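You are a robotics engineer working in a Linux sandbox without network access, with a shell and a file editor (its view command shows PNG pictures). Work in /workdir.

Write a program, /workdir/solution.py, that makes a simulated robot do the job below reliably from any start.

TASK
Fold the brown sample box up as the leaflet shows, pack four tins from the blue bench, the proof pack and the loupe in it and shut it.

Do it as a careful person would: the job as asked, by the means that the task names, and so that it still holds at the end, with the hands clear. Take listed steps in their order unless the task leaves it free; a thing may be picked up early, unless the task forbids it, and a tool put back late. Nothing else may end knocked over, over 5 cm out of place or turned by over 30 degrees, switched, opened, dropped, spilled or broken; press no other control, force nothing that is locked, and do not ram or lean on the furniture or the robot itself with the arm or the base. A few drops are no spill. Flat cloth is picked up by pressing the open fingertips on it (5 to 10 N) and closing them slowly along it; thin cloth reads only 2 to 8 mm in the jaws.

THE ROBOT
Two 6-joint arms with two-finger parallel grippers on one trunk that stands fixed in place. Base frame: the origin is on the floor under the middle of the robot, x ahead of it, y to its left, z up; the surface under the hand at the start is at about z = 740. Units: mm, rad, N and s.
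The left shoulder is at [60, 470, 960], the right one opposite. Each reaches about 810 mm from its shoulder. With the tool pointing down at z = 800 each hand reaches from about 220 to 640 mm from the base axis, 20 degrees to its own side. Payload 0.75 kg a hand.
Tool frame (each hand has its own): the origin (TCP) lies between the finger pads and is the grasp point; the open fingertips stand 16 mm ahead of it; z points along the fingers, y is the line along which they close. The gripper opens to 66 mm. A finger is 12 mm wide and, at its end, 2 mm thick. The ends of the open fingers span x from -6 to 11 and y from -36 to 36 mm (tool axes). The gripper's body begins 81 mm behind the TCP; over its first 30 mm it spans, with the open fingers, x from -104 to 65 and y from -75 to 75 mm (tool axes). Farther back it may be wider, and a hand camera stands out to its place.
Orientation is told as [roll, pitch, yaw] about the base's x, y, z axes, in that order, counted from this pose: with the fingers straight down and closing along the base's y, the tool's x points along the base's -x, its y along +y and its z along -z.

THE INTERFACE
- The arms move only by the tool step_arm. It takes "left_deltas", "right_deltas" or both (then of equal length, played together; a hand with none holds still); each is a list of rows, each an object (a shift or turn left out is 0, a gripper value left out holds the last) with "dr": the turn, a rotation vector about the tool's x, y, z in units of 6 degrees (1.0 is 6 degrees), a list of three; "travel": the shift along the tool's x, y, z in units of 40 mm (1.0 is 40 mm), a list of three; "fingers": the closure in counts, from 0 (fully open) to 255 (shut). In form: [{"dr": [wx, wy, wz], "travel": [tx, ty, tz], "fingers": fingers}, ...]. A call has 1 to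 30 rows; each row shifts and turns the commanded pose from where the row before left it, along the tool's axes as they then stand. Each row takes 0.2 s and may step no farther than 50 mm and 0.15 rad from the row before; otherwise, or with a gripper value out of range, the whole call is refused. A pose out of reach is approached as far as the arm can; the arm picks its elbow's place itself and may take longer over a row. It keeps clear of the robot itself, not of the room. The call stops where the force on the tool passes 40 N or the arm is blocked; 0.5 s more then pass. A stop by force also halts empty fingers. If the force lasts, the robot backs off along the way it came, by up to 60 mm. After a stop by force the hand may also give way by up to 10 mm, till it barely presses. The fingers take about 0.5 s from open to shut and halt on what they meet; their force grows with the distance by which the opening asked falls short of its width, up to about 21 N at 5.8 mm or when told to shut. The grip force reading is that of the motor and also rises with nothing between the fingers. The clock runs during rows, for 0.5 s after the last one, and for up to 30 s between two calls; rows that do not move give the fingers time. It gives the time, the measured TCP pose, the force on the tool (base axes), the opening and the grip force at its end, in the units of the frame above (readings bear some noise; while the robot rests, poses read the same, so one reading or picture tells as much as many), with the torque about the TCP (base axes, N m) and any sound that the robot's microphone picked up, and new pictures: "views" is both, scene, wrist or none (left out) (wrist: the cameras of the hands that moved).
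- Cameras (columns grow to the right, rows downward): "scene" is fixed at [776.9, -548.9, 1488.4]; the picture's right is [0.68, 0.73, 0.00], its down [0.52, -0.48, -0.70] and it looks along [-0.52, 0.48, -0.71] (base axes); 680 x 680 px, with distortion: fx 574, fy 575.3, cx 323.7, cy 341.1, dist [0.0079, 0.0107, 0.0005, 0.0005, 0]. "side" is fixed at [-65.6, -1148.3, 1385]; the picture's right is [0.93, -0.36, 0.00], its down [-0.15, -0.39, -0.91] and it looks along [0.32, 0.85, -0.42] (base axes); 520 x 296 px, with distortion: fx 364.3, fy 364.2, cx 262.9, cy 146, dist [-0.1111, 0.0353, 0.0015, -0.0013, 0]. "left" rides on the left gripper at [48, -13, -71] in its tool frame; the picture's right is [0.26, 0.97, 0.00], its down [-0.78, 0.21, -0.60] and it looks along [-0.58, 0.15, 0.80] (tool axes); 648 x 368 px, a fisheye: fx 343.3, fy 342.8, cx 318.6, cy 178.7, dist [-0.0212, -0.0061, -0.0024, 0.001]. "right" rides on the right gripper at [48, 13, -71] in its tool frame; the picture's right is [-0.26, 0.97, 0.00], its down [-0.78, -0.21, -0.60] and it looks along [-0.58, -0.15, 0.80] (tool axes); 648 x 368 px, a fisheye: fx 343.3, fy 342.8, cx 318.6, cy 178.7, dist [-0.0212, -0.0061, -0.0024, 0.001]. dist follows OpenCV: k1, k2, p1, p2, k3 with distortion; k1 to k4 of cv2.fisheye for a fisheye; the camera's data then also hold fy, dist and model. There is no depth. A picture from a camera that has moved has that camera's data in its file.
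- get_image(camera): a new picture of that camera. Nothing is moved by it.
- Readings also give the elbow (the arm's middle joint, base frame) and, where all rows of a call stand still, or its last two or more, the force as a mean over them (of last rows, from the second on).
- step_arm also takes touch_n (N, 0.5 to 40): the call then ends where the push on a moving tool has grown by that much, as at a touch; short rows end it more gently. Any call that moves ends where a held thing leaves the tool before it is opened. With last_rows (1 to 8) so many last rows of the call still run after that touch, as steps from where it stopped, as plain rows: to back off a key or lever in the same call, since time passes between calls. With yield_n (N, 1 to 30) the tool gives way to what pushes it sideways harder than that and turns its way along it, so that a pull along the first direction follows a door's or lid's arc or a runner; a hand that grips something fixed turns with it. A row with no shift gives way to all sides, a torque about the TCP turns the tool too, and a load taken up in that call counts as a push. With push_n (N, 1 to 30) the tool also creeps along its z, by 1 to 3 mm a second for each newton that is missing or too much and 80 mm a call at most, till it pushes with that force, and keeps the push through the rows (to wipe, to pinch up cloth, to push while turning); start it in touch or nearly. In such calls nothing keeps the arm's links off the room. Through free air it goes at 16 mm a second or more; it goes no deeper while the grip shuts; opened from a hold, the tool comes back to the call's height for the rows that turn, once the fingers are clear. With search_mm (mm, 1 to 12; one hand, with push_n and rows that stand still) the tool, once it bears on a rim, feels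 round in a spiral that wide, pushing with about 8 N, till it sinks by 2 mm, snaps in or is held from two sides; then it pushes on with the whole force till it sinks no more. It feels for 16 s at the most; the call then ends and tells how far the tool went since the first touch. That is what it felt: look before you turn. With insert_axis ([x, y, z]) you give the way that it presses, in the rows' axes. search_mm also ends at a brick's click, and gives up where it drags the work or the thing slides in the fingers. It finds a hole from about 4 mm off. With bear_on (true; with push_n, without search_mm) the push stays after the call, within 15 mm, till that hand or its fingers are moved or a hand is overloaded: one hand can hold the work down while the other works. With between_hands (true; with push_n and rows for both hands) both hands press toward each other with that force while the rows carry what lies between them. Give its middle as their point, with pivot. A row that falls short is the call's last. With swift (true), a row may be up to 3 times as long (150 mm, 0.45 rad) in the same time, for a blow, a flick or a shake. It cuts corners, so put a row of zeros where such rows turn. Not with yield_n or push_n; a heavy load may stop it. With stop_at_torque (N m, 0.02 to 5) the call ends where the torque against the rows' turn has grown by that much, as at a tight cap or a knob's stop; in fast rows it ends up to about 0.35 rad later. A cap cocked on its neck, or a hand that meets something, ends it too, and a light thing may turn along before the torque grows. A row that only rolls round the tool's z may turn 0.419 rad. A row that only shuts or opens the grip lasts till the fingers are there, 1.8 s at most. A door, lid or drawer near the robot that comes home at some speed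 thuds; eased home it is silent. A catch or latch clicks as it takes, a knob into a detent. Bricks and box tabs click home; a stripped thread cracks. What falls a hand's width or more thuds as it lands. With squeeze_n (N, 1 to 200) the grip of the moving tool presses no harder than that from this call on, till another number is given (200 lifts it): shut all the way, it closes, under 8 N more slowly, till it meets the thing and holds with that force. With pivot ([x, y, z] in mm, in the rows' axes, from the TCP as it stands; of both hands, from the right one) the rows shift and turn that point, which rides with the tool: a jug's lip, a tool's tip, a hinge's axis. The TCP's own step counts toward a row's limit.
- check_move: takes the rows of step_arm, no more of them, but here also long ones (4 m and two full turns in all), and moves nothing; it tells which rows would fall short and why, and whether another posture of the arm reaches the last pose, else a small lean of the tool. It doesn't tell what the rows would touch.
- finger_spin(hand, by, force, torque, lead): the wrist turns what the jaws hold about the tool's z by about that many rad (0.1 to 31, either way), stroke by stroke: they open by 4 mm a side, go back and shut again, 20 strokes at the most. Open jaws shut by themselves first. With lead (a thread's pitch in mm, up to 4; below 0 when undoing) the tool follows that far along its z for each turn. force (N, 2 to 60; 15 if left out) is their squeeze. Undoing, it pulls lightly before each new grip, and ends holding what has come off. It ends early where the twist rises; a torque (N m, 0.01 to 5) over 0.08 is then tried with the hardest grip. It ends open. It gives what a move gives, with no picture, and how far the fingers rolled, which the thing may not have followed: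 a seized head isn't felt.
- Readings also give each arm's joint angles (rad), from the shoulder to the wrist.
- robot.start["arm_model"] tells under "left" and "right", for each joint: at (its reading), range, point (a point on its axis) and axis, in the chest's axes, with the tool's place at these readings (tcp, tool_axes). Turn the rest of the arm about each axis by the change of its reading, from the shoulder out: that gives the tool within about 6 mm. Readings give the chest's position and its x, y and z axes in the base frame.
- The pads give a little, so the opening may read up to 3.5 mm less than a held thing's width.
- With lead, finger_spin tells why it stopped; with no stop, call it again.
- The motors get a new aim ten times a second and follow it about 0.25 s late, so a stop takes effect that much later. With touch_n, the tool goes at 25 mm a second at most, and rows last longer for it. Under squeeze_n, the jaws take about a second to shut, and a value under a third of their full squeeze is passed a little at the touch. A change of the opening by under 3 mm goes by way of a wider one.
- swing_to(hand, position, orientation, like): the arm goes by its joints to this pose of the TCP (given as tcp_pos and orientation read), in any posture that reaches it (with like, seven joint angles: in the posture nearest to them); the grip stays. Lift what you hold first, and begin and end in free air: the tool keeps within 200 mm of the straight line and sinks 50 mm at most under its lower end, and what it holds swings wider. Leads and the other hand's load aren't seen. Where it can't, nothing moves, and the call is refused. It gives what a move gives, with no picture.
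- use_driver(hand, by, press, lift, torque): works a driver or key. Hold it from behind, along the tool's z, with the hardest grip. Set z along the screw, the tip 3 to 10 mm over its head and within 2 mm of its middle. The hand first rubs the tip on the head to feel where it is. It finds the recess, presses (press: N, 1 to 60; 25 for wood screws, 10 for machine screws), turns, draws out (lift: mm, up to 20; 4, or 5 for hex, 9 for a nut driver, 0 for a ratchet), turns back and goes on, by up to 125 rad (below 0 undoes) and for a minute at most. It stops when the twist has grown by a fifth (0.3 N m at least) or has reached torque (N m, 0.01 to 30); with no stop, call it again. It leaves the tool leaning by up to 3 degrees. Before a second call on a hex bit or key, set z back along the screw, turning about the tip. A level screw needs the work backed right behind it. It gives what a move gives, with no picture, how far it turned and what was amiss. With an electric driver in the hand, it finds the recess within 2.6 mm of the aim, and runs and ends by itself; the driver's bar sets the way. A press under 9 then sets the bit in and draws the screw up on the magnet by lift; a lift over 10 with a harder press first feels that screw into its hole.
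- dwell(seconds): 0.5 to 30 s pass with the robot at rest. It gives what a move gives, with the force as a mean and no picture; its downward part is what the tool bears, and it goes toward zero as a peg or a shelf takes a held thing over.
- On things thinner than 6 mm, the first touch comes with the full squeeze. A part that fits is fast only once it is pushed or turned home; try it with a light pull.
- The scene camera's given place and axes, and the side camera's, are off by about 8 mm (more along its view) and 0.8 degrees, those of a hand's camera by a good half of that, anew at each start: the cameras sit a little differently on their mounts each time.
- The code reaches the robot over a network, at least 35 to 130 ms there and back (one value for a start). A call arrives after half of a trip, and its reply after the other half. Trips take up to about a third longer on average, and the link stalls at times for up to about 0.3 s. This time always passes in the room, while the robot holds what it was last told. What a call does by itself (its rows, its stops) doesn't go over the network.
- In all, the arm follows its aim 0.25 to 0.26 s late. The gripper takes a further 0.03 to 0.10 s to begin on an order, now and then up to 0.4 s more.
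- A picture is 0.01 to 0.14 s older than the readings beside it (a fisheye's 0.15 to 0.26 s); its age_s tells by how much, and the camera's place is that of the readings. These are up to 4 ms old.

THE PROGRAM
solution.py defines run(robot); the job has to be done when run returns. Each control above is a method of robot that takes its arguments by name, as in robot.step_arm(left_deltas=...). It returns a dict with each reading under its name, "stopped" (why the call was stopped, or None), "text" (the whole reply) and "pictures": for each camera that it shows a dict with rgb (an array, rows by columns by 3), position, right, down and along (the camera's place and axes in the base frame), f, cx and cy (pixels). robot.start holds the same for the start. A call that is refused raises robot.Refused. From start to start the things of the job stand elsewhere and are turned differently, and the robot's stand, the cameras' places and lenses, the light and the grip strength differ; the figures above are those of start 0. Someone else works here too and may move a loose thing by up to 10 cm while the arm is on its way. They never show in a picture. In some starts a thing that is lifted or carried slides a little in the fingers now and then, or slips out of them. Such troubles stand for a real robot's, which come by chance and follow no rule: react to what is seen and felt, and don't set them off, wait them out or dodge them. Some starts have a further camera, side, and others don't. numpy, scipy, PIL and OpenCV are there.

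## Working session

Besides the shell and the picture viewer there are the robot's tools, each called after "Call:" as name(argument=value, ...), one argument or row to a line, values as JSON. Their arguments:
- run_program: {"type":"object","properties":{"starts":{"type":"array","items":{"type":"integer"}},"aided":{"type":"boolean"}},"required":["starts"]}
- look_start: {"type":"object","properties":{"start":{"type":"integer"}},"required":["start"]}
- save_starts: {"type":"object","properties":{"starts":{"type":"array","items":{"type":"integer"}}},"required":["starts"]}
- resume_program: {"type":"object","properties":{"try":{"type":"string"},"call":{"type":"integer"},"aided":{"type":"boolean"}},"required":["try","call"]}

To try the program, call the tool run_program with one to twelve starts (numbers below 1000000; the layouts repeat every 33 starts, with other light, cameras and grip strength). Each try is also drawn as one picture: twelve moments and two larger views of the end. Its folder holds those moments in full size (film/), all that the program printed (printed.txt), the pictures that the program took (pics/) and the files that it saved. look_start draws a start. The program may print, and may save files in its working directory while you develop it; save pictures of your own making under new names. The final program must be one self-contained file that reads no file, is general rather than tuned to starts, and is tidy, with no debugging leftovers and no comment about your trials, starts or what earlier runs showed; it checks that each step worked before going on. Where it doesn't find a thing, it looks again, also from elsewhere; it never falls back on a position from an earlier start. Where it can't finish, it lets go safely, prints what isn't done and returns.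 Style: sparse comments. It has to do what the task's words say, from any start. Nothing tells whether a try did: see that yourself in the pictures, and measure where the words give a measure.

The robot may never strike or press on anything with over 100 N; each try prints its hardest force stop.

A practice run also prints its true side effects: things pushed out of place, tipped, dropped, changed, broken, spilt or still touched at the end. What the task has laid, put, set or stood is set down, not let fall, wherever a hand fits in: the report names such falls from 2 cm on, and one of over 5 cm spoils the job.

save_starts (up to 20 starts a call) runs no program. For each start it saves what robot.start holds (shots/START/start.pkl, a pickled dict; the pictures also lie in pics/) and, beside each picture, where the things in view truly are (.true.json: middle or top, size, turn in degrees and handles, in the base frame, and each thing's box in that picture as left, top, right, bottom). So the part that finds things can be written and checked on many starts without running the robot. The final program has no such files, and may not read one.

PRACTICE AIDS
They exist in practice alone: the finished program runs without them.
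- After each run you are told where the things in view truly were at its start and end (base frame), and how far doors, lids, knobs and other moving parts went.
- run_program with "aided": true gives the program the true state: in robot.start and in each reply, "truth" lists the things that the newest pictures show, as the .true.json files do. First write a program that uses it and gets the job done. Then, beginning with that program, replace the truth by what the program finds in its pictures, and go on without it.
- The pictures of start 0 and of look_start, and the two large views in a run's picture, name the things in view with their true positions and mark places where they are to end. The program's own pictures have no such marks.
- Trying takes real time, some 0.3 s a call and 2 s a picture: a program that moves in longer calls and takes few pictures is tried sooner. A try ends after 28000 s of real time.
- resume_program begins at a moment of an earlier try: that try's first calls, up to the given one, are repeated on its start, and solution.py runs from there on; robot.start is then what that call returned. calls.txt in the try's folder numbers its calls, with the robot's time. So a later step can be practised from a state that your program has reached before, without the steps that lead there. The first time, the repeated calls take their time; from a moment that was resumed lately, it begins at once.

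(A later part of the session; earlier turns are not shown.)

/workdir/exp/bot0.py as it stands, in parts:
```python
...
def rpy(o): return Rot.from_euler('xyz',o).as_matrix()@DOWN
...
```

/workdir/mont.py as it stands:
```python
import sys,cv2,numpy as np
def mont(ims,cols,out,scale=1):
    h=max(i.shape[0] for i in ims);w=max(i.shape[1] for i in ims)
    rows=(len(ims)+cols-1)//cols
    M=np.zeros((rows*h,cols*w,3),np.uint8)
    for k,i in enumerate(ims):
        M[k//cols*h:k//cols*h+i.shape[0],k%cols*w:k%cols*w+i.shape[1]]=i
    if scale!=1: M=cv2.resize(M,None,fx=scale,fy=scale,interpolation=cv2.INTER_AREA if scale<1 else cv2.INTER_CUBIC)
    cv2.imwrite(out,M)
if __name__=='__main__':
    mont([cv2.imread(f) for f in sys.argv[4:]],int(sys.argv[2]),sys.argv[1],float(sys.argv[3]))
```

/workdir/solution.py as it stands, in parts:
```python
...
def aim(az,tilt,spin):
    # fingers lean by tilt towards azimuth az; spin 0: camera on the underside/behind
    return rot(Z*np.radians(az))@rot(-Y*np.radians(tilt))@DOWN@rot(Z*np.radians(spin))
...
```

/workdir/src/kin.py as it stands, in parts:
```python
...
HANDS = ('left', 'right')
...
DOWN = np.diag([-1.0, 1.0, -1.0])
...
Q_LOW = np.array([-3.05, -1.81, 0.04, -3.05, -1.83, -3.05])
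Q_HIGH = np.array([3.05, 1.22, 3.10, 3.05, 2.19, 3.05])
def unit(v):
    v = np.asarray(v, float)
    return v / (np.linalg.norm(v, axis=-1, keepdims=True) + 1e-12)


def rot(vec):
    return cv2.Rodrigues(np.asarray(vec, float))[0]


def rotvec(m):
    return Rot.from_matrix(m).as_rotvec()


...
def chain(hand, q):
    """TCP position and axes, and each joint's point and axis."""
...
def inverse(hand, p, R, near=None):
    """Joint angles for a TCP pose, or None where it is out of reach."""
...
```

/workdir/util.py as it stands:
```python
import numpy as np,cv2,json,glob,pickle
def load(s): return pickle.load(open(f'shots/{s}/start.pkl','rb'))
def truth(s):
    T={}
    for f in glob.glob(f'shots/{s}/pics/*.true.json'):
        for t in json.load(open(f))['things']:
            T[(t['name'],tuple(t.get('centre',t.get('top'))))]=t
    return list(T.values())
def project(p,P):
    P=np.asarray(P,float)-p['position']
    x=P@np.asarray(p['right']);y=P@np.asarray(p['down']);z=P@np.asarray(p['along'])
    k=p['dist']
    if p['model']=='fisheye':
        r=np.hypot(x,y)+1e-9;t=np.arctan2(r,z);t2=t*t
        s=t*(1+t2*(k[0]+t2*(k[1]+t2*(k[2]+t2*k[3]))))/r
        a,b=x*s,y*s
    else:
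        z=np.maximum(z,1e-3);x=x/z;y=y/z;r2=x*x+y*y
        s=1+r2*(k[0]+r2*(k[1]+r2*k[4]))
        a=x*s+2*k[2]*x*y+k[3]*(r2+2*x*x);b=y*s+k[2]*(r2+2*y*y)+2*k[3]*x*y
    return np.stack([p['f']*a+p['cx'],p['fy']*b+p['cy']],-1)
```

```bash
cd /workdir; cat > exp/fit0.py <<'E'
exec(open('src/kin.py').read());exec(open('exp/bot0.py').read())
from util import *
np.set_printoptions(suppress=True,linewidth=170)
HALF=np.array([(37,-174.5),(39,-177.5),(69,-177.5),(71,-174.5),(91,-174.5),(93,-127),(97,-127),(98.5,-127),(98.5,-135),(128,-135),(139,-117),(139,-78),(141,-78),(141,78),(139,78),(139,112),(128,129),(98.5,129),(92,128),(103,133),(115,148),(127,170),(127,260),(92,274),(92,281),(86,281),(75,316)])
def outline(H): return np.r_[H,H[::-1]*[-1,1]]
def samples(O,step=4):
    P=[];N=[];I=[]
    for i,(a,b) in enumerate(zip(O,np.roll(O,-1,0))):
        l=np.linalg.norm(b-a)
        if l<9: continue
        d=(b-a)/l
        for t in np.linspace(3,l-3,max(2,int(l/step))): P.append(a+d*t);N.append([d[1],-d[0]]);I.append(i+t/l)
    return np.c_[P,np.zeros(len(P))],np.c_[N,np.zeros(len(P))],np.array(I)
def moved(p,x):
    Rm=rot(x[3:6]);return dict(p,position=p['position']+x[:3],right=Rm@p['right'],down=Rm@p['down'],along=Rm@p['along'])
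def fit(p,W,NW,x=None):
    im=cv2.GaussianBlur(p['rgb'].astype(np.float32),(0,0),.7)
    x=np.zeros(6) if x is None else x
    for rad in(45,30,20,12,6,4,4):
        c=moved(p,x);a=project(c,W);T=np.cross(Z,NW);t=unit(project(c,W+T*.5)-a);n=np.c_[t[:,1],-t[:,0]]
        n*=np.sign(np.sum(n*(project(c,W+NW*.5)-a),1))[:,None]
        s=np.arange(-rad-3,rad+3.1,.5)
        g=(a[:,None]+n[:,None]*s[None,:,None]).astype(np.float32)
        v=cv2.remap(im,g,None,cv2.INTER_LINEAR,borderMode=cv2.BORDER_CONSTANT)
        ch=(v[...,0]-v[...,2])/(v.sum(-1)+30);br=v.sum(-1)
        f=v[...,0]-v[...,2]
        d=(f[:,5:-7]-f[:,7:-5]);ok=(ch[:,:-12]>.07)&(ch[:,12:]<-.03)&(br[:,:-12]>250)&(br[:,12:]>250)
        e=d*ok;k=np.clip(e.argmax(1),1,d.shape[1]-2);r=np.arange(len(k));good=e[r,k]>8
        off=s[6:-6][k]+.25*np.clip((d[r,k+1]-d[r,k-1])/np.maximum(2*d[r,k]-d[r,k-1]-d[r,k+1],1e-3),-1,1)
        hit=a+n*off[:,None]
        if good.sum()<40: return None
        facing=np.sum((c['position']-W)*NW,1)>0
        W2=W-np.outer(facing,Z)*1.4
        res=least_squares(lambda x:np.r_[np.sum((project(moved(p,x),W2[good])-hit[good])*n[good],1),x[:3]/15*min(1,rad/20)],x,loss='cauchy',f_scale=max(.6,rad/8),x_scale=[1,1,1,.004,.004,.004]);x=res.x
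    c=moved(p,x);a=project(c,W2);sc=np.sum((project(c,W2+NW)-a)*n,1)
    return x,good,np.sum((hit-a)*n,1)/sc,sc,np.median(np.abs(res.fun))
def boxpose(T):
    ref={'back wall':(0,104.2),'lid':(0,203.2),'lid flap':(0,297.8),'inner wall':(0,-155.7),'front wall':(0,-104.3),'wall top':(0,-130.3),'left lid wing':(-109.2,206.1),'right lid wing':(109.2,206.1),'left side':(-119.2,0),'right side':(119.2,0),'':(0,0),'left back ear':(-119,103.6),'right back ear':(119,103.6),'left front ear':(-119,-106.7),'right front ear':(119,-106.7)}
    A=[];B=[]
    for t in T:
        if t['name'].startswith('brown') and t['name'][17:] in ref: A.append(complex(*ref[t['name'][17:]]));B.append(complex(*t['centre'][:2]))
    A=np.array(A);B=np.array(B);a=np.angle(np.sum((B-B.mean())*np.conj(A-A.mean())));c=B.mean()-A.mean()*np.exp(1j*a)
    return np.array([c.real,c.imag,742.8]),a
if __name__=='__main__':
    L=pickle.load(open('runs/004_start24/log.pkl','rb'))
    c,a=boxpose(sum([l[3]['truth'] for l in L],[]));Rb=rot(Z*a)
    P,N,I=samples(outline(HALF));W=P@Rb.T+c;NW=N@Rb.T
    out=[];acc=0;wt=0
    u,v=np.meshgrid(np.arange(-160,160,1/3),np.arange(330,-190,-1/3));G=np.stack([u,v,u*0],-1)@Rb.T+c
    for i,(h,p,R,l) in enumerate(L[:46]):
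        if h not in l['pictures']: continue
        pic=l['pictures'][h];r=fit(pic,W,NW)
        if r is None: continue
        x=r[0];tcp=np.array(l[h+'_tcp_pos']);Rt=rpy(l[h+'_orientation'])
        dt=pic['position']+x[:3]+rot(x[3:])@(tcp-pic['position'])-tcp
        print(i,h,r[1].sum(),round(r[4],2),'base',dt.round(1),np.degrees(x[3:]).round(1),'tool',(Rt.T@dt).round(1),np.degrees(Rt.T@x[3:]).round(1))
        if r[4]<.5 and r[1].sum()>90:
            out.append((h,l,r,p,R))
            m=project(moved(pic,x),G).astype(np.float32);im=cv2.remap(pic['rgb'],m,None,cv2.INTER_CUBIC).astype(float)
            d=np.linalg.norm(G-pic['position'],axis=-1);w=(cv2.erode((cv2.blur(im.sum(-1),(25,25))>300).astype(np.uint8),np.ones((25,25)))>0)*(200/d)**6*((pic['position'][2]-740)/d)**6
            acc=acc+im*w[...,None];wt=wt+w
    pickle.dump(out,open('exp/fits.pkl','wb'))
    im=(acc/(wt[...,None]+1e-9)).astype(np.uint8)[...,::-1].copy()
    for q in outline(HALF): cv2.circle(im,(int(round((q[0]+160)*3)),int(round((330-q[1])*3))),2,(0,0,255),-1)
    cv2.imwrite('view/a.png',im)
E
python3 exp/fit0.py
```

```text
1 right 203 0.16 base [-2.1 -0.3  2.2] [-0.3  0.5  2.1] tool [-0.2  2.2 -2.2] [-1.2  0.5 -1.7]
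2 right 203 0.21 base [-2.6 -0.5  2.1] [-0.6  1.2  1.9] tool [ 0.9  2.3 -2.3] [-1.3  0.7 -1.9]
3 right 181 0.24 base [-1.3  1.6  3.8] [0.5 0.3 2. ] tool [ 2.4  0.9 -3.5] [ 0.3  1.3 -1.6]
4 right 136 0.11 base [-0.6  5.5  3.1] [0.7 0.9 2. ] tool [ 5.3  2.1 -2.8] [ 0.6  1.2 -1.8]
5 right 168 0.18 base [-4.9  1.2  3.2] [0.4 1.6 1.9] tool [ 4.8  1.7 -3.2] [-0.5  1.5 -1.9]
6 right 240 0.24 base [-2.8 -0.2  1.5] [-0.1  0.2  2.1] tool [ 0.2  2.9 -1.3] [-0.9  0.3 -1.9]
7 right 282 0.22 base [ 0.4 -0.4 -1.7] [-1.4  0.1  0.5] tool [0.9 0.6 1.4] [-0.6  0.9 -1.1]
8 right 194 0.18 base [-2.2 -0.3  1.1] [-1.1  0.8  1.4] tool [ 0.8  1.6 -1.7] [-0.7  1.  -1.5]
9 right 224 0.16 base [-0.5  0.  -0.2] [-0.1 -0.5  1.9] tool [0.  0.5 0.2] [-0.6 -0.1 -1.9]
10 right 229 0.28 base [-1.2 -1.3 -1. ] [-1.2  0.   1.3] tool [0.9 1.8 0.1] [-0.8  0.5 -1.5]
11 right 161 0.2 base [-2.5  5.8  2.1] [0.1 1.1 1.9] tool [ 5.4  3.2 -2.3] [ 0.3  1.2 -1.7]
12 right 204 0.17 base [-1.9 -0.1  0.7] [-1.1  0.6  1.4] tool [ 0.3  1.6 -1.2] [-0.7  0.9 -1.4]
13 right 191 0.26 base [-2.1  2.9  2.8] [-0.7  1.6  1.6] tool [-0.   3.7 -2.6] [-0.4  1.8 -1.4]
14 right 127 0.13 base [-2.5  0.4  2.1] [1.2 0.3 2.9] tool [ 2.6  1.2 -1.7] [-1.2  1.8 -2.3]
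15 right 165 0.4 base [-2.3 -5.4  2.1] [-0.1 -0.5  1.4] tool [ 1.7  5.1 -3.1] [ 0.2  0.2 -1.4]
16 right 220 0.33 base [ 2.  -0.2 -0. ] [ 0.3 -0.7  1.8] tool [ 2.  -0.4  0. ] [ 0.3 -0.3 -1.9]
17 right 178 0.25 base [-4.8  0.2  2. ] [-0.1  1.   2.3] tool [ 3.2  3.6 -1.9] [-0.7  1.  -2.2]
18 right 185 0.16 base [-4.1  4.2  3.8] [0.5 0.8 2.1] tool [ 5.   4.4 -2.1] [-0.2  1.5 -1.7]
19 right 221 0.3 base [2.1 0.7 0.1] [-0.  -0.4  2. ] tool [ 1.5 -1.6  0.2] [-0.1 -0.3 -2. ]
20 right 204 0.38 base [-3.2 -0.7  1.8] [0.4 1.2 2.4] tool [ 2.9  1.6 -1.7] [-1.1  1.2 -2.1]
21 right 226 0.13 base [-2.7  2.   1.2] [-0.2  0.4  2. ] tool [-0.8  3.5 -0.3] [-1.   0.7 -1.6]
22 right 171 0.14 base [-2.8  6.5  3.5] [0.4 1.2 2. ] tool [ 5.8  4.5 -2.9] [ 0.4  1.5 -1.8]
24 left 170 0.28 base [-13.2 -10.8   8.4] [-3.1  0.4  1.8] tool [ 12.6 -12.9  -6. ] [ 3.  -0.2 -2. ]
25 left 200 0.2 base [ 0.8 -0.7  8.9] [-2.1 -1.   2.1] tool [ 1.  4. -8.] [-2.2  1.1 -2. ]
26 left 196 0.38 base [ 1.9 -4.5  8.9] [-2.8 -0.4  2.7] tool [ 7.2  4.  -5.9] [-0.9  2.4 -2.9]
27 left 195 0.36 base [ 0.8 -4.7  8.6] [-2.8 -0.8  2.1] tool [ 6.3  4.8 -5.8] [-1.   2.6 -2.1]
28 left 75 0.2 base [-11.3 -10.   10.5] [-2.8  0.4  0.4] tool [ 10.8  10.8 -10.2] [-0.9  2.1 -1.8]
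29 left 130 0.26 base [-4.9 -6.5  7. ] [-3.8 -0.2  1.3] tool [ 5.1  5.7 -7.7] [-1.2  3.1 -2.3]
30 left 102 0.12 base [-15.9  -8.2   3.8] [-1.6  2.9  0.5] tool [ 10.9  10.  -10.7] [-2.3  0.4 -2.4]
31 left 168 0.3 base [-12.  -10.    4.9] [-1.8  1.6 -0.1] tool [  2.2  12.3 -10.6] [-2.1 -0.2 -1.1]
32 left 166 0.34 base [-1.2 -9.8 15.9] [-3.3  2.4  1.3] tool [ 15.1  -1.2 -10.9] [-2.1  2.  -3.2]
33 left 161 0.31 base [ -5.3 -13.1  15.1] [-3.8  2.5  1.2] tool [ 17.3   1.3 -11.3] [-2.   2.7 -3.3]
34 left 131 0.3 base [-15.7 -12.3   4.1] [-3.   3.2  1.5] tool [ 16.4   5.2 -10.9] [-2.2  2.3 -3.4]
35 left 122 0.34 base [-12.3  -7.9  10.9] [-2.2  4.   2.6] tool [15.1  3.4 -9.7] [-1.8  1.4 -4.7]
36 left 111 0.26 base [-16.3  -5.    2.2] [-0.2  2.8  1.3] tool [12.8  7.9 -8.4] [-2.2  0.1 -2.3]
37 left 158 0.29 base [ -8.  -11.9  10.6] [-3.1  0.   0.6] tool [12.3  8.9 -9.3] [-0.6  2.5 -1.8]
38 left 185 0.33 base [-10.2  -9.7   6.2] [-2.8  1.8  0.2] tool [ 5.2 10.8 -9.6] [-2.5  0.5 -2.1]
39 left 149 0.23 base [-3.1 -1.2  6.3] [-3.   1.6  0.9] tool [-1.6  2.2 -6.6] [-1.2 -2.2 -2.4]
40 left 75 0.23 base [-20.7  -2.1  -3.4] [-2.3  2.9  1.6] tool [  5.1 -17.2 -11. ] [ 2.7  0.6 -2.9]
41 left 186 0.37 base [ 0.2 -5.6  8. ] [-3.  -0.6  2. ] tool [ 5.1  6.  -5.7] [-1.6  2.3 -2.3]
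42 left 151 0.3 base [ -1.8 -11.4   9.2] [-3.5  1.   2.1] tool [11.8  6.4 -6.1] [-1.6  2.1 -3.2]
43 left 149 0.28 base [ -2.2 -10.8   9.1] [-3.1  0.4  1.4] tool [11.1  6.4 -6.3] [-1.2  2.2 -2.3]
44 left 172 0.21 base [-2.1 -1.1  6.8] [-2.4 -1.   2. ] tool [-2.6  0.9 -6.6] [-2.6 -0.3 -2.1]
45 left 150 0.26 base [-0.3 -4.5  6.9] [-3.8 -0.1  1.9] tool [ 3.8  2.9 -6.7] [-2.1  3.1 -2.1]
```

View /workdir/view/a.png

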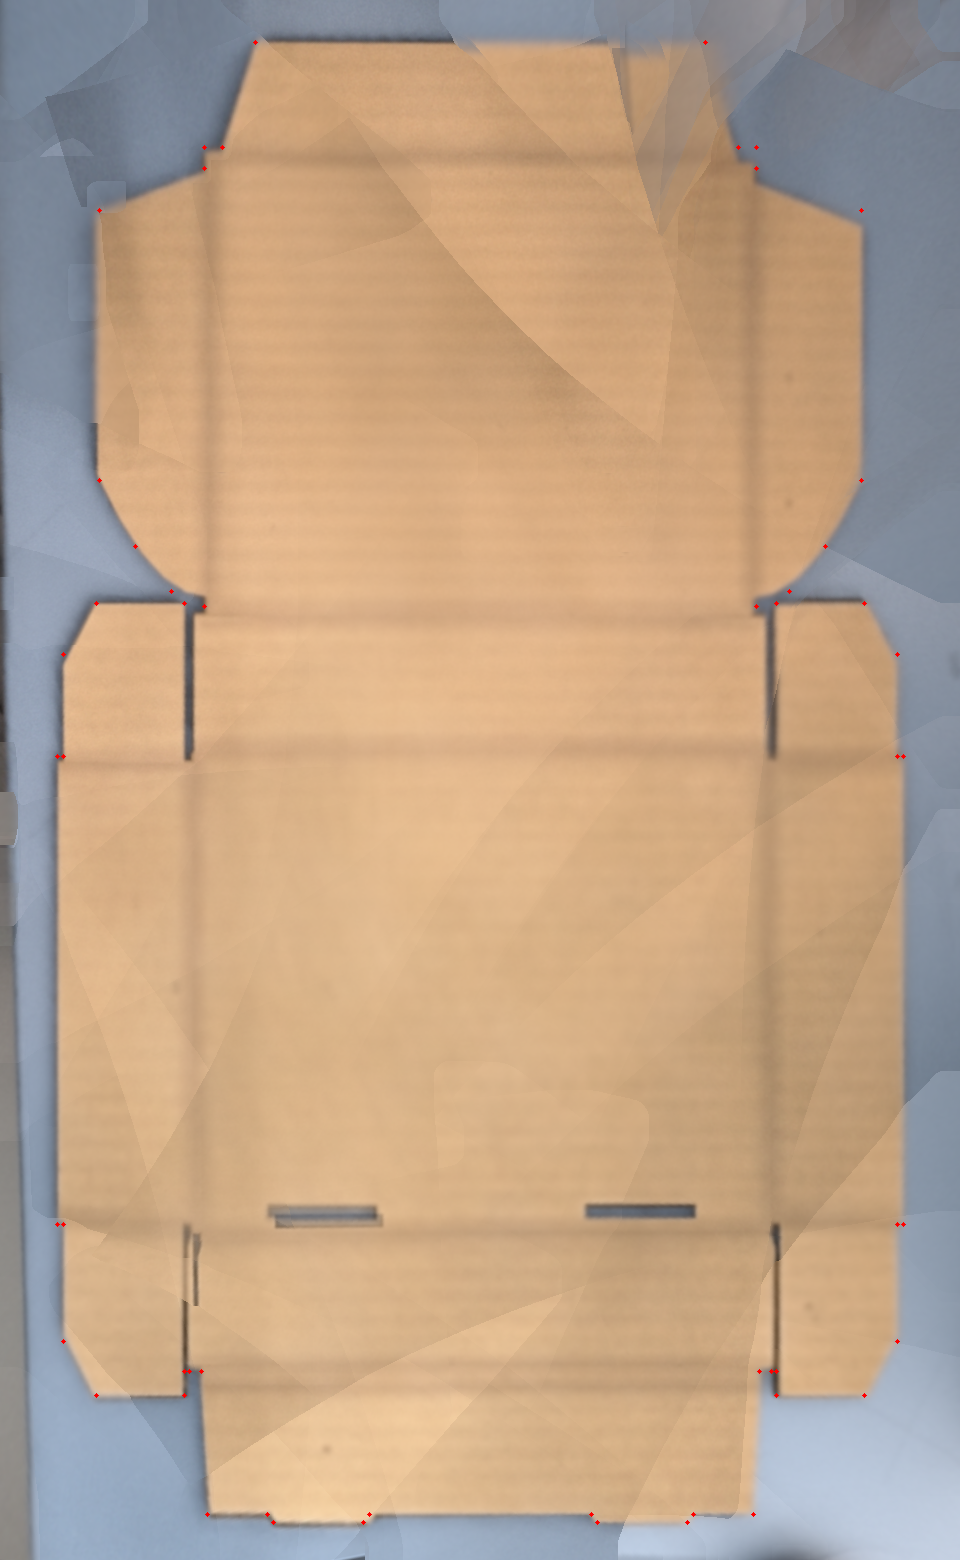

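```bash
cd /workdir; cat >> src/kin.py <<'E'


def gravity(hand, q):
    """Rough torque of the arm's own weight about each joint, N m."""
    p, R, points, axes = chain(hand, q)
    o, elbow, wrist = points[0], points[2], points[3]
    masses = ((1, 0.8, o + 0.68 * (elbow - o)), (2, 0.75, elbow + 0.63 * (wrist - elbow)),
              (5, 0.95, p + R @ [-8.0, 0.0, -110.0]))
    torque = np.zeros(6)
    for joint, kg, at in masses:
        torque[:joint + 1] += np.sum(np.cross(at - points, -Z * kg * 0.00981) * axes, 1)[:joint + 1]
    return torque
E
sed -i 's/return x,good,np.sum((hit-a)\*n,1)\/sc,sc,np.median(np.abs(res.fun))/return x,good,np.sum((hit-a)*n,1)\/sc,sc,np.median(np.abs(res.fun)),hit,n,facing/' exp/fit0.py
cat > exp/fit1.py <<'E'
import sys;sys.path.insert(0,'.')
src=open('exp/fit0.py').read().split("if __name__")[0];exec(src)
L=pickle.load(open('runs/004_start24/log.pkl','rb'))
c,a=boxpose(sum([l[3]['truth'] for l in L],[]));Rb=rot(Z*a)
H=np.array([(37,-174.5),(39,-177.5),(69,-177.5),(71,-174.5),(91,-174.5),(93,-127),(97,-127),(98.5,-127),(98.5,-135),(128,-135),(139,-117),(139,-78),(141,-78),(141,78),(139,78),(139,110),(128,129),(98.5,129),(92,130),(103,133),(115,148),(127,170),(127,257),(92,271),(92,279),(86,279),(73,316)])
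P,N,I=samples(outline(H));W=P@Rb.T+c;NW=N@Rb.T
V=[]
for i,(h,p,R,l) in enumerate(L[:46]):
    if h not in l['pictures']: continue
    pic=l['pictures'][h];r=fit(pic,W,NW)
    if r is None or r[1].sum()<90: continue
    tcp=np.array(l[h+'_tcp_pos']);Rt=rpy(l[h+'_orientation']);q=np.delete(l[h+'_joint angles'],2)
    V.append(dict(h=h,pic=pic,r=r,tcp=tcp,Rt=Rt,q=q,g=gravity(h,q),ch=chain(h,q),i=i))
def pts(H):
    O=outline(H);k=I.astype(int);t=(I-k)[:,None];P=O[k]*(1-t)+np.roll(O,-1,0)[k]*t
    return np.c_[P,np.zeros(len(P))]@Rb.T+c
def vres(v,x,W):
    _,g,_,_,_,hit,n,f=v['r']
    return np.sum((project(moved(v['pic'],x),(W-np.outer(f,Z)*1.4)[g])-hit[g])*n[g],1)
xs=[v['r'][0] for v in V];H0=H.copy()
for it in range(6):
    r=least_squares(lambda d:np.concatenate([vres(v,x,pts(H0+d.reshape(-1,2))) for v,x in zip(V,xs)]+[d*.5]),(H-H0).ravel(),loss='soft_l1',f_scale=.5);H=H0+r.x.reshape(-1,2);W=pts(H)
    xs=[least_squares(lambda x:vres(v,x,W),x,loss='soft_l1',f_scale=.5,x_scale=[1,1,1,.004,.004,.004]).x for v,x in zip(V,xs)]
print(np.median(np.abs(r.fun)),H.round(1).tolist())
for v,x in zip(V,xs):
    v['x']=x;v['J']=least_squares(lambda x:vres(v,x,W),x,loss='soft_l1',f_scale=.5,x_scale=[1,1,1,.004,.004,.004]).jac
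pickle.dump((V,H),open('exp/fits.pkl','wb'))
E
python3 exp/fit1.py
cat > exp/fit2.py <<'E'
exec(open('src/kin.py').read());import pickle
np.set_printoptions(suppress=True,linewidth=170)
V,H=pickle.load(open('exp/fits.pkl','rb'))
def design(v,mode):
    p,R,pt,ax=v['ch'];cam=v['pic']['position']
    J=np.r_[np.cross(ax,cam-pt).T,ax.T]
    cols=[J,np.kron(np.eye(2),v['Rt'])];sg=[.02]*6+[4]*3+[.01]*3
    if 'g' in mode: cols.append(J*v['g']);sg+=[.01,.01,.01,.05,.05,.05]
    if 'b' in mode: cols.append(J[:,3:]*np.tanh(v['g'][3:]/.05));sg+=[.01]*3
    if 's' in mode: cols.append(J*(v['q']-[.9,.3,1.7,0,.9,0]));sg+=[.01]*6
    if 'e' in mode: cols+=[J*np.sin(v['q']),J*np.cos(v['q'])];sg+=[.01]*12
    if 'B' in mode: cols.append(np.eye(6)[:,:3]);sg+=[3]*3
    return np.hstack(cols),np.array(sg)
for h in HANDS:
    U=[v for v in V if v['h']==h]
    for mode in('','g','b','gb','gs','ge','gB','gbseB'):
        A=np.vstack([v['J']@design(v,mode)[0] for v in U]);b=np.concatenate([v['J']@v['x'] for v in U]);sg=design(U[0],mode)[1]
        t=np.linalg.lstsq(np.r_[A/3,np.diag(1/sg)],np.r_[b/3,sg*0],rcond=None)[0]
        E=[]
        for v in U:
            e=v['x']-design(v,mode)[0]@t;E.append(np.r_[e[:3]+np.cross(e[3:],v['tcp']-v['pic']['position']),np.degrees(e[3:])])
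        print(h,mode,'px',np.sqrt(np.mean((A@t-b)**2)).round(2),np.sqrt(np.mean(np.square(E),0)).round(2))
        if mode in('g','gb'): print('   off',np.degrees(t[:6]).round(2),'cam',t[6:9].round(1),np.degrees(t[9:12]).round(2),'rest',np.degrees(t[12:]).round(2))
E
python3 exp/fit2.py
```

```text
0.10996066334909217 [[37.0, -174.9], [39.1, -177.8], [69.1, -177.8], [71.0, -174.8], [90.4, -174.8], [93.5, -127.0], [97.0, -127.0], [98.5, -127.0], [98.5, -135.8], [128.7, -135.6], [138.7, -116.1], [138.6, -78.0], [140.6, -78.1], [140.6, 77.8], [138.6, 77.9], [138.8, 110.0], [128.7, 129.8], [98.6, 129.8], [91.8, 131.5], [102.6, 135.4], [114.9, 147.9], [128.2, 171.7], [128.2, 257.1], [92.2, 271.3], [92.0, 279.0], [86.5, 279.2], [74.9, 314.6]]
left  px 1.48 [1.58 1.86 0.74 0.38 0.5  0.48]
left g px 1.38 [1.28 1.59 0.91 0.37 0.41 0.46]
   off [ 0.64 -0.21 -0.12  1.5  -2.36  1.61] cam [ 4.4 -3.3 -7.6] [ 0.34  0.31 -0.16] rest [-0.    0.01  0.14  0.87  0.09  3.75]
left b px 1.4 [1.48 1.75 0.78 0.38 0.47 0.44]
left gb px 1.37 [1.38 1.58 0.89 0.36 0.45 0.45]
   off [ 0.66 -0.27 -0.03  1.51 -2.33  1.63] cam [ 4.3 -3.7 -7.4] [ 0.3   0.27 -0.18] rest [ 0.    0.02  0.1   0.47  0.59  2.65  0.14 -0.11 -0.04]
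left gs px 1.21 [0.99 1.35 0.86 0.34 0.3  0.37]
left ge px 1.1 [1.17 1.31 0.85 0.31 0.34 0.33]
left gB px 1.11 [0.85 0.81 0.64 0.24 0.31 0.42]
left gbseB px 0.82 [0.63 0.6  0.6  0.2  0.29 0.28]
right  px 0.55 [1.25 0.91 0.81 0.16 0.3  0.14]
right g px 0.53 [1.21 0.96 0.75 0.17 0.3  0.13]
   off [ 0.12 -0.15 -0.09  0.54  0.68 -1.57] cam [1.8 1.5 0.7] [-0.13  0.66 -0.34] rest [ 0.   -0.   -0.06  0.32  0.18 -0.02]
right b px 0.55 [1.24 0.92 0.79 0.17 0.3  0.14]
right gb px 0.53 [1.2  0.96 0.75 0.17 0.3  0.13]
   off [ 0.12 -0.14 -0.09  0.55  0.68 -1.57] cam [1.8 1.5 0.6] [-0.13  0.66 -0.34] rest [ 0.   -0.   -0.06  0.42  0.18 -0.37 -0.02 -0.    0.02]
right gs px 0.5 [1.18 0.85 0.7  0.16 0.29 0.15]
right ge px 0.49 [1.18 0.83 0.71 0.15 0.29 0.14]
right gB px 0.52 [1.12 0.96 0.71 0.16 0.28 0.12]
right gbseB px 0.46 [1.07 0.7  0.62 0.13 0.27 0.13]
```

```bash
cd /workdir; python3 - <<'E'
exec(open('src/kin.py').read());exec(open('exp/bot0.py').read())
np.set_printoptions(suppress=True,linewidth=170)
L=pickle.load(open('runs/004_start24/log.pkl','rb'))
for i in range(2,24):
    h,p,R,l=L[i];_,p0,Ra,_=L[i-1]
    qc=inverse(h,p,R);qp=inverse(h,p*.8+p0*.2,R@rot(rotvec(R.T@Ra)*.2))
    q=np.delete(l[h+'_joint angles'],2)
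    print(((q-qc)*1000).round(),((qc-qp)*1000).round(),gravity(h,q).round(1)[1:5])
from util import *
for s in (0,1,2,24):
    m=load(s)['arm_model']
    for h in HANDS:
        p,R,pt,ax=chain(h,np.delete(m[h]['at'],2));print(s,h,(p-m[h]['tcp']-[0,0,960]).round(2),np.abs(R.T-m[h]['tool_axes']).max().round(4),(p-load(s)[h+'_tcp_pos']).round(1))
E
```

```text
[-3. 15.  2. -6.  0. -0.] [ 17.  -7. -12. -58.  50.  65.] [ 6.3  3.9 -0.   0.2]
[-2. -5.  8. -6. -5.  2.] [  62.  125. -190. -130.   86.  635.] [8.9 4.2 0.2 0.2]
[  0.  21. -10.  -3.  -1.   3.] [-21. -13.   8.  30.  54. -43.] [8.4 4.  0.1 0.1]
[-3. -2.  1. -4.  2.  5.] [   8.   87. -138.   -2.   79. -239.] [10.   4.2  0.1  0. ]
[ 3.  7. -4. -6. -6.  4.] [-122. -102.  101.  120.   46. -444.] [ 5.7  3.9 -0.3  0.1]
[  9.   4.  -5. -39.  -1.  45.] [   5. -122.  141. -241. -109.  147.] [1.9 4.  0.  0.5]
[ -0.  -9.   9. -13.  -2.   1.] [  13.  117. -140.   86.   79.   42.] [5.8 3.6 0.1 0.3]
[  2. -12.  12.   3.  -9.  -5.] [-131.   36.  -58.   98.  148. -264.] [ 5.3  3.7 -0.4 -0. ]
[-2. -6.  3. -7.  8.  2.] [  86.   51.  -21. -264.  -61.  258.] [ 6.2  3.5 -0.1  0.4]
[  0.  -1.   2. -13.   2.   3.] [  25.   51. -110.   99.   91.  471.] [7.9 3.8 0.2 0.1]
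[  1.  13.  -5. -15.  -3.  12.] [ -61.  -69.  108.  125.  -80. -564.] [5.1 3.3 0.  0.4]
[ -2.  -4.   4. -12.  -1.  -8.] [  19.   62. -139.   21.  101.  173.] [7.3 4.1 0.1 0.2]
[ -2.  -4. -12.  -3.   7.  -5.] [ -54.   34.   39.  242.  -58. -161.] [ 7.2  3.5 -0.1  0.2]
[-3. -2.  0. -6.  6.  9.] [  25.   26.  -66. -114.    9. -420.] [ 9.1  4.1 -0.1  0.2]
[ -1.  19.  -5.  -1. -10.   0.] [ -69.    1.   16.  107.   12. -220.] [ 8.4  3.8 -0.3  0.1]
[ -2.  11.   3. -10.  -1.   1.] [ 54.   7. -13.  22.  84. 457.] [ 7.6  3.7 -0.   0.1]
[-5. -5.  5. -9.  1. -3.] [  5.   0. -14.  22. -32. 180.] [ 8.   4.  -0.1  0.2]
[ 2. -8.  6.  7. -6. -9.] [-103.   23.  -15.   52.   24. -691.] [ 7.5  3.7 -0.3  0.1]
[ -2.  -7.   5. -12.  -4.  -0.] [ 64.  34. -83.  19.  74. 467.] [ 8.2  4.1 -0.1  0.2]
[ 0.  5. -7. -2. -4. -6.] [-132. -112.  137.  111.    9. -318.] [ 3.8  3.6 -0.3  0.1]
[  2.   2.  -3. -13.   3.  -3.] [  40.  187. -291.   -1.  179.  369.] [8.6 3.9 0.1 0.1]
[ -3.   4.  11.   9. -12.  -5.] [-260. -111.  -18.  -22.  148. -366.] [3.2 4.2 0.  0.1]
0 left [-0.04 -0.07 -0.16] 0.0009 [-0.  -0.2 -0.2]
0 right [ 0.11  0.15 -0.09] 0.0009 [0.  0.1 0.1]
1 left [ 0.03 -0.15 -0.07] 0.0009 [-0.1 -0.1 -0.2]
1 right [ 0.13  0.06 -0.12] 0.0008 [ 0.2 -0.  -0. ]
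2 left [ 0.01 -0.1  -0.1 ] 0.0009 [ 0.  -0.1 -0. ]
2 right [0.08 0.13 0.02] 0.0008 [0.2 0.1 0. ]
24 left [ 0.05 -0.11 -0.11] 0.0008 [-0.1  0.1 -0.1]
24 right [ 0.03  0.11 -0.06] 0.0009 [0.1 0.2 0.1]
```

```bash
cd /workdir
cat > src/arms.py <<'E'


LAG_UP = np.array([0.003, 0.006, 0.008, 0.005, 0.005, 0.004])
LAG_DOWN = np.array([0.003, 0.013, 0.007, 0.005, 0.005, 0.004])


class Trouble(Exception):
    pass


def blend(a, b, t):
    return a[0] + (b[0] - a[0]) * t, a[1] @ rot(rotvec(a[1].T @ b[1]) * t)


def line(a, b, step=25.0, turn=0.11):
    n = int(max(1, np.ceil(np.linalg.norm(b[0] - a[0]) / step),
                np.ceil(np.linalg.norm(rotvec(a[1].T @ b[1])) / turn)))
    return [blend(a, b, (i + 1) / n) for i in range(n)]


class Arm:
    """One arm: 'aim' is what its motors were told, 'goal' the true pose that is meant."""

    def __init__(self, name, reply):
        self.name = name
        self.offset = np.zeros(6)
        self.mount = np.zeros(6)
        self.read(reply)
        self.rest()

    def read(self, reply):
        self.seen = (np.array(reply[self.name + '_tcp_pos']),
                     Rot.from_euler('xyz', reply[self.name + '_orientation']).as_matrix() @ DOWN)
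        self.q = np.delete(reply[self.name + '_joint angles'], 2)
        self.opening = reply[self.name + '_opening']
        self.force = np.array(reply[self.name + '_ft_force'])

    def rest(self):
        self.aim, self.goal = self.seen, self.pose
        self.q_goal, self.lead = self.q + self.offset, np.zeros(6)

    @property
    def pose(self):
        p, R = chain(self.name, self.q + self.offset)[:2]
        return p + self.seen[0] - chain(self.name, self.q)[0], R

    def row(self, pose, opening=None):
        q = inverse(self.name, *pose, near=self.q_goal)
        if q is None or (q < Q_LOW).any() or (q > Q_HIGH).any():
            raise Trouble(f'a pose is out of the {self.name} arm\'s reach')
        change = q - self.q_goal
        self.lead = np.clip(self.lead + 4 * change, np.minimum(-LAG_DOWN, self.lead), np.maximum(LAG_UP, self.lead))
        p, R = chain(self.name, q - self.offset + self.lead)[:2]
        row = {'travel': (self.aim[1].T @ (p - self.aim[0]) / 40).tolist(),
               'dr': (rotvec(self.aim[1].T @ R) / np.radians(6)).tolist()}
        if opening is not None:
            row['fingers'] = float(np.clip(255 * (1 - opening / 66), 0, 255))
        self.aim, self.goal, self.q_goal = (p, R), pose, q
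        return row


class Rig:
    def __init__(self, robot):
        self.robot = robot
        self.arms = {h: Arm(h, robot.start) for h in HANDS}
        self.reply = robot.start

    def take(self, reply):
        self.reply = reply
        for arm in self.arms.values():
            arm.read(reply)

    def follow(self, paths, opening=None, views=None, **options):
        """Play one pose a row for each hand named."""
        count = max(len(path) for path in paths.values())
        for first in range(0, count, 30):
            span = range(first, min(count, first + 30))
            rows = {h + '_deltas': [self.arms[h].row(path[min(i, len(path) - 1)], opening if i == 0 else None)
                                    for i in span] for h, path in paths.items()}
            if views and span[-1] == count - 1:
                options['views'] = views
            self.take(self.robot.step_arm(**rows, **options))
            short = [str(v) for k, v in self.reply.items() if 'out of reach' in k]
            if self.reply['stopped'] or short:
                raise Trouble(self.reply['stopped'] or short[0])

    def move(self, hand, *poses, step=25.0, hold=0, **options):
        path, at = [], self.arms[hand].goal
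        for pose in poses:
            path += line(at, pose, step)
            at = pose
        self.follow({hand: path + [at] * hold}, **options)

    def settle(self, hand, within=1.0):
        arm = self.arms[hand]
        for _ in range(4):
            if np.linalg.norm(arm.pose[0] - arm.goal[0]) < within:
                return
            miss = arm.q_goal - arm.q - arm.offset
            back = (miss * arm.lead < 0) & (np.abs(miss) > 0.0015)
            arm.lead = np.where(back, 0.6 * np.where(miss > 0, LAG_UP, -LAG_DOWN), arm.lead + miss)
            arm.lead = np.clip(arm.lead, -0.03, 0.03)
            self.move(hand, hold=1)
E
cat > exp/dev.py <<'E'
import pickle
np.set_printoptions(suppress=True,linewidth=170)
TIP=np.array([2.5,0,16.])
def aimv(z,y):
    z=unit(z);y=unit(np.array(y,float)-z*(np.array(y)@z));return np.c_[np.cross(y,z),y,z]
class Dev(Rig):
    def __init__(s,robot,c=(358,-62),yaw=-1.5):
        Rig.__init__(s,robot);s.n=0;s.log=[]
        s.arms['left'].offset=np.radians([.64,-.21,.42,1.5,-2.36,1.61]);s.arms['right'].offset=np.radians([.12,-.15,-.3,.54,.68,-1.57])
        for a in s.arms.values(): a.rest()
        s.c=np.r_[c,740.];s.B=rot(Z*np.radians(yaw))
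    def take(s,reply):
        Rig.take(s,reply);s.n+=1;s.log.append(reply)
    def P(s,p,R,tip=TIP):
        R=s.B@R;return s.c+s.B@np.array(p,float)-R@np.array(tip),R
    def show(s,h,tag='',tip=TIP):
        a=s.arms[h];f=lambda P:(s.B.T@(P[0]+P[1]@np.array(tip)-s.c)).round(1)
        T=s.reply.get('truth',[])
        o=' '.join(f"{''.join(w[0] for w in t['name'][17:].split()) if t['name'][17:]!='lid' else 'lid'}={t['now']:.0f}" for t in T if abs(t.get('now',0))>0.5)
        b=[(t['centre'],t['yaw'],t['tilt']) for t in T if t['name']=='brown sample box']
        snd=[v for k,v in s.reply.items() if 'sound' in k or 'heard' in k]
        print(s.n,tag,h[0],'goal',f(a.goal),'at',f(a.pose),'F',(s.B.T@a.force).round(),*b,o,*snd)
E
cat > exp/e3.py <<'E'
def run(robot):
    g=Dev(robot)
    g.move('left',(np.array([330,200,1020.]),aimv([.3,-.8,-.6],[1,0,0])),opening=0)
    RL=aimv([0.2,-.5,-1],[1,0,0])
    g.move('left',g.P([30,50,30],RL));g.show('left');g.settle('left');g.show('left')
    g.move('left',g.P([30,50,-8],RL),step=4);g.show('left')
    RR=aimv([-.35,.55,-1],[-1,0,0])
    g.move('right',g.P([150,-40,80],RR),g.P([150,-40,15],RR),opening=0);g.show('right');g.settle('right');g.show('right')
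    g.move('right',g.P([150,-40,0],RR),step=3,views='both');g.show('right')
    g.move('right',g.P([139,-40,1],RR),step=2);g.show('right')
    for th,r in((10,42),(20,42),(30,42),(45,42),(60,38),(75,35),(90,35)):
        t=np.radians(th)
        g.move('right',g.P([96.3+r*np.cos(t),-40,1.4+r*np.sin(t)],RR),step=2,views='both' if th in(30,90) else None);g.show('right',th)
    g.move('right',g.P([150,-40,40],RR),step=4);g.show('right')
    g.take(robot.dwell(seconds=10));g.show('right')
    g.move('right',hold=1,views='both');g.show('right')
E
cat > mk.sh <<'E'
cat src/kin.py src/arms.py exp/dev.py "$@" > solution.py
E
sh mk.sh exp/e3.py
```

```text
(no output)
```

Call:
run_program(
  starts=[24],
  aided=true,
)

```text
start 24: the program ran to its end; ended at 49 s after 24 calls; force stops 0; side effects: ink box is still touched; picture: runs/005_start24/film.png
truly, at the start (base frame, mm): brown sample box middle [358.0, -62.0, 741.0], turned -2.0 degrees; tin middle [462.0, -279.0, 749.0], turned -76.0 degrees; brown sample box inside top [358.0, -60.0, 743.0], turned -2.0 degrees; tin middle [549.0, -331.0, 749.0], turned 8.0 degrees; tin middle [270.0, 390.0, 749.0], turned 169.0 degrees; tin middle [610.0, 250.0, 749.0], turned -110.0 degrees; proof pack middle [386.0, -320.0, 749.0], turned 150.0 degrees; loupe middle [537.0, 337.0, 749.0], turned 175.0 degrees; brown sample box inner wall middle [353.0, -217.0, 741.0], turned to 0.0 degrees (shut 90.0, open 0.0); brown sample box wall top middle [354.0, -192.0, 741.0], turned to -0.0 degrees (shut 90.0, open 0.0); brown sample box front wall middle [355.0, -166.0, 741.0], turned to -0.0 degrees (shut 90.0, open 0.0); brown sample box lid middle [363.0, 141.0, 741.0], turned to 0.0 degrees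 (shut 90.0, open 0.0); brown sample box left lid wing middle [254.0, 147.0, 741.0], turned to 0.0 degrees (shut 90.0, open 0.0); brown sample box back wall middle [360.0, 42.0, 741.0], turned to -0.0 degrees (shut 90.0, open 0.0); brown sample box right front ear middle [474.0, -172.0, 741.0], turned to -0.0 degrees (shut 90.0, open 0.0); brown sample box left back ear middle [242.0, 45.0, 741.0], turned to 0.0 degrees (shut 90.0, open 0.0)
truly, at the end (base frame, mm): brown sample box middle [358.0, -68.0, 741.0], turned -3.0 degrees; tin middle [462.0, -279.0, 749.0], turned -76.0 degrees; brown sample box inside top [359.0, -66.0, 743.0], turned -3.0 degrees; tin middle [549.0, -331.0, 749.0], turned 8.0 degrees; tin middle [270.0, 390.0, 749.0], turned 169.0 degrees; tin middle [610.0, 250.0, 749.0], turned -110.0 degrees; proof pack middle [386.0, -320.0, 749.0], turned 150.0 degrees; loupe middle [537.0, 337.0, 749.0], turned 175.0 degrees; brown sample box back wall middle [364.0, 36.0, 741.0], turned to 0.1 degrees (shut 90.0, open 0.0); brown sample box right side middle [477.0, -74.0, 741.0], turned to 0.0 degrees (shut 90.0, open 0.0); brown sample box right front ear middle [472.0, -181.0, 742.0], turned to 0.0 degrees (shut 90.0, open 0.0); brown sample box right back ear middle [482.0, 30.0, 742.0], turned to 0.1 degrees (shut 90.0, open 0.0); brown sample box lid middle [369.0, 135.0, 742.0], turned to -0.0 degrees (shut 90.0, open 0.0); brown sample box left back ear middle [245.0, 42.0, 742.0], turned to 0.1 degrees (shut 90.0, open 0.0); brown sample box left side middle [239.0, -62.0, 742.0], turned to 0.0 degrees (shut 90.0, open 0.0); brown sample box front wall middle [353.0, -172.0, 742.0], turned to -0.0 degrees (shut 90.0, open 0.0)
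truly, parts that move: brown sample box inner wall turns from 90 (shut) to 0 (open) degrees: 0 at the start, 0 to 0 on the way, 0 at the end; brown sample box wall top turns from 90 (shut) to 0 (open) degrees: -0 at the start, -0 to -0 on the way, -0 at the end; brown sample box front wall turns from 90 (shut) to 0 (open) degrees: -0 at the start, -0 to -0 on the way, -0 at the end; brown sample box lid turns from 90 (shut) to 0 (open) degrees: 0 at the start, -0.1 to 0 on the way, -0 at the end; brown sample box left lid wing turns from 90 (shut) to 0 (open) degrees: 0 at the start, 0 to 0 on the way, 0 at the end; brown sample box back wall turns from 90 (shut) to 0 (open) degrees: -0 at the start, -0 to 0.1 on the way, 0.1 at the end; brown sample box right front ear turns from 90 (shut) to 0 (open) degrees: -0 at the start, -0 to -0 on the way, 0 at the end; brown sample box left back ear turns from 90 (shut) to 0 (open) degrees: 0 at the start, 0 to 0.1 on the way, 0.1 at the end
2  l goal [30. 50. 30.] at [28.  49.7 31.1] F [-7.  9.  3.] ([358.0, -62.0, 741.0], -2.0, 0) 
6  l goal [30. 50. 30.] at [28.9 52.2 26.9] F [-0. -0. -7.] ([358.0, -62.0, 741.0], -2.0, 0) 
7  l goal [30. 50. -8.] at [33.6 44.9  3.9] F [-7.  9. 13.] ([360.0, -66.0, 741.0], -2.0, 0) 
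8  r goal [150. -40.  15.] at [149.2 -34.3  19.3] F [-13.  -8.   6.] ([361.0, -67.0, 741.0], -2.0, 0) 
12  r goal [150. -40.  15.] at [151.8 -38.4  15.2] F [14.  7. -7.] ([361.0, -67.0, 741.0], -2.0, 0) 
13  r goal [150. -40.   0.] at [152.7 -37.    6.1] F [-19. -13.  12.] ([361.0, -67.0, 741.0], -2.0, 0) 
14  r goal [139. -40.   1.] at [148.3 -39.2   6. ] F [18.  9. -1.] ([361.0, -67.0, 741.0], -2.0, 0) 
15 10 r goal [137.7 -40.    8.7] at [142.9 -43.1   6. ] F [19.  9. -1.] ([360.0, -67.0, 741.0], -2.0, 0) 
16 20 r goal [135.8 -40.   15.8] at [137.8 -43.9   9.1] F [17.  9. -7.] ([358.0, -68.0, 741.0], -3.0, 0) 
17 30 r goal [132.7 -40.   22.4] at [130.8 -40.1  14.6] F [18. 10. -6.] ([358.0, -68.0, 741.0], -3.0, 0) 
18 45 r goal [126.  -40.   31.1] at [124.5 -40.9  23.3] F [18. 10. -7.] ([358.0, -68.0, 741.0], -3.0, 0) 
19 60 r goal [115.3 -40.   34.3] at [113.8 -39.9  26.8] F [17. 10. -7.] ([358.0, -68.0, 741.0], -3.0, 0) 
20 75 r goal [105.4 -40.   35.2] at [103.7 -39.9  28.5] F [16.  8. -7.] ([358.0, -68.0, 741.0], -3.0, 0) 
21 90 r goal [ 96.3 -40.   36.4] at [ 95.  -39.8  29.9] F [14.  9. -6.] ([358.0, -68.0, 741.0], -3.0, 0) 
22  r goal [150. -40.  40.] at [149.5 -40.   39.6] F [-18.  -9.   4.] ([358.0, -68.0, 741.0], -3.0, 0) 
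23  r goal [150. -40.  40.] at [150.3 -40.   39.1] F [-9. -5.  2.] ([358.0, -68.0, 741.0], -3.0, 0) 
24  r goal [150. -40.  40.] at [150.3 -40.   39.1] F [-9. -5.  2.] ([358.0, -68.0, 741.0], -3.0, 0)
```

```bash
cd /workdir; cat > v.py <<'E'
# v.py run cam-regex cols scale [crop x0 y0 x1 y1 for scene]
import sys,glob,re,cv2,os
from mont import mont
d=sorted(glob.glob('runs/*'))[-1] if sys.argv[1]=='.' else glob.glob(f'runs/{int(sys.argv[1]):03d}_*')[0]
fs=[f for f in sorted(glob.glob(d+'/pics/*.png')) if re.search(sys.argv[2],os.path.basename(f)) and not os.path.basename(f).startswith('000')]
ims=[]
for f in fs:
    im=cv2.imread(f)
    if 'scene' in f and len(sys.argv)>5:
        x0,y0,w=map(int,sys.argv[5:8]);im=cv2.resize(im[y0:y0+w*368//648,x0:x0+w],(648,368),interpolation=cv2.INTER_CUBIC)
    cv2.putText(im,os.path.basename(f)[:-4],(5,20),0,.6,(0,255,255),2);ims.append(im)
print(len(ims));mont(ims,int(sys.argv[3]),'view/a.png',float(sys.argv[4]))
E
python3 v.py . 'left|right|scene' 3 .9 150 280 340
```

```text
8
```

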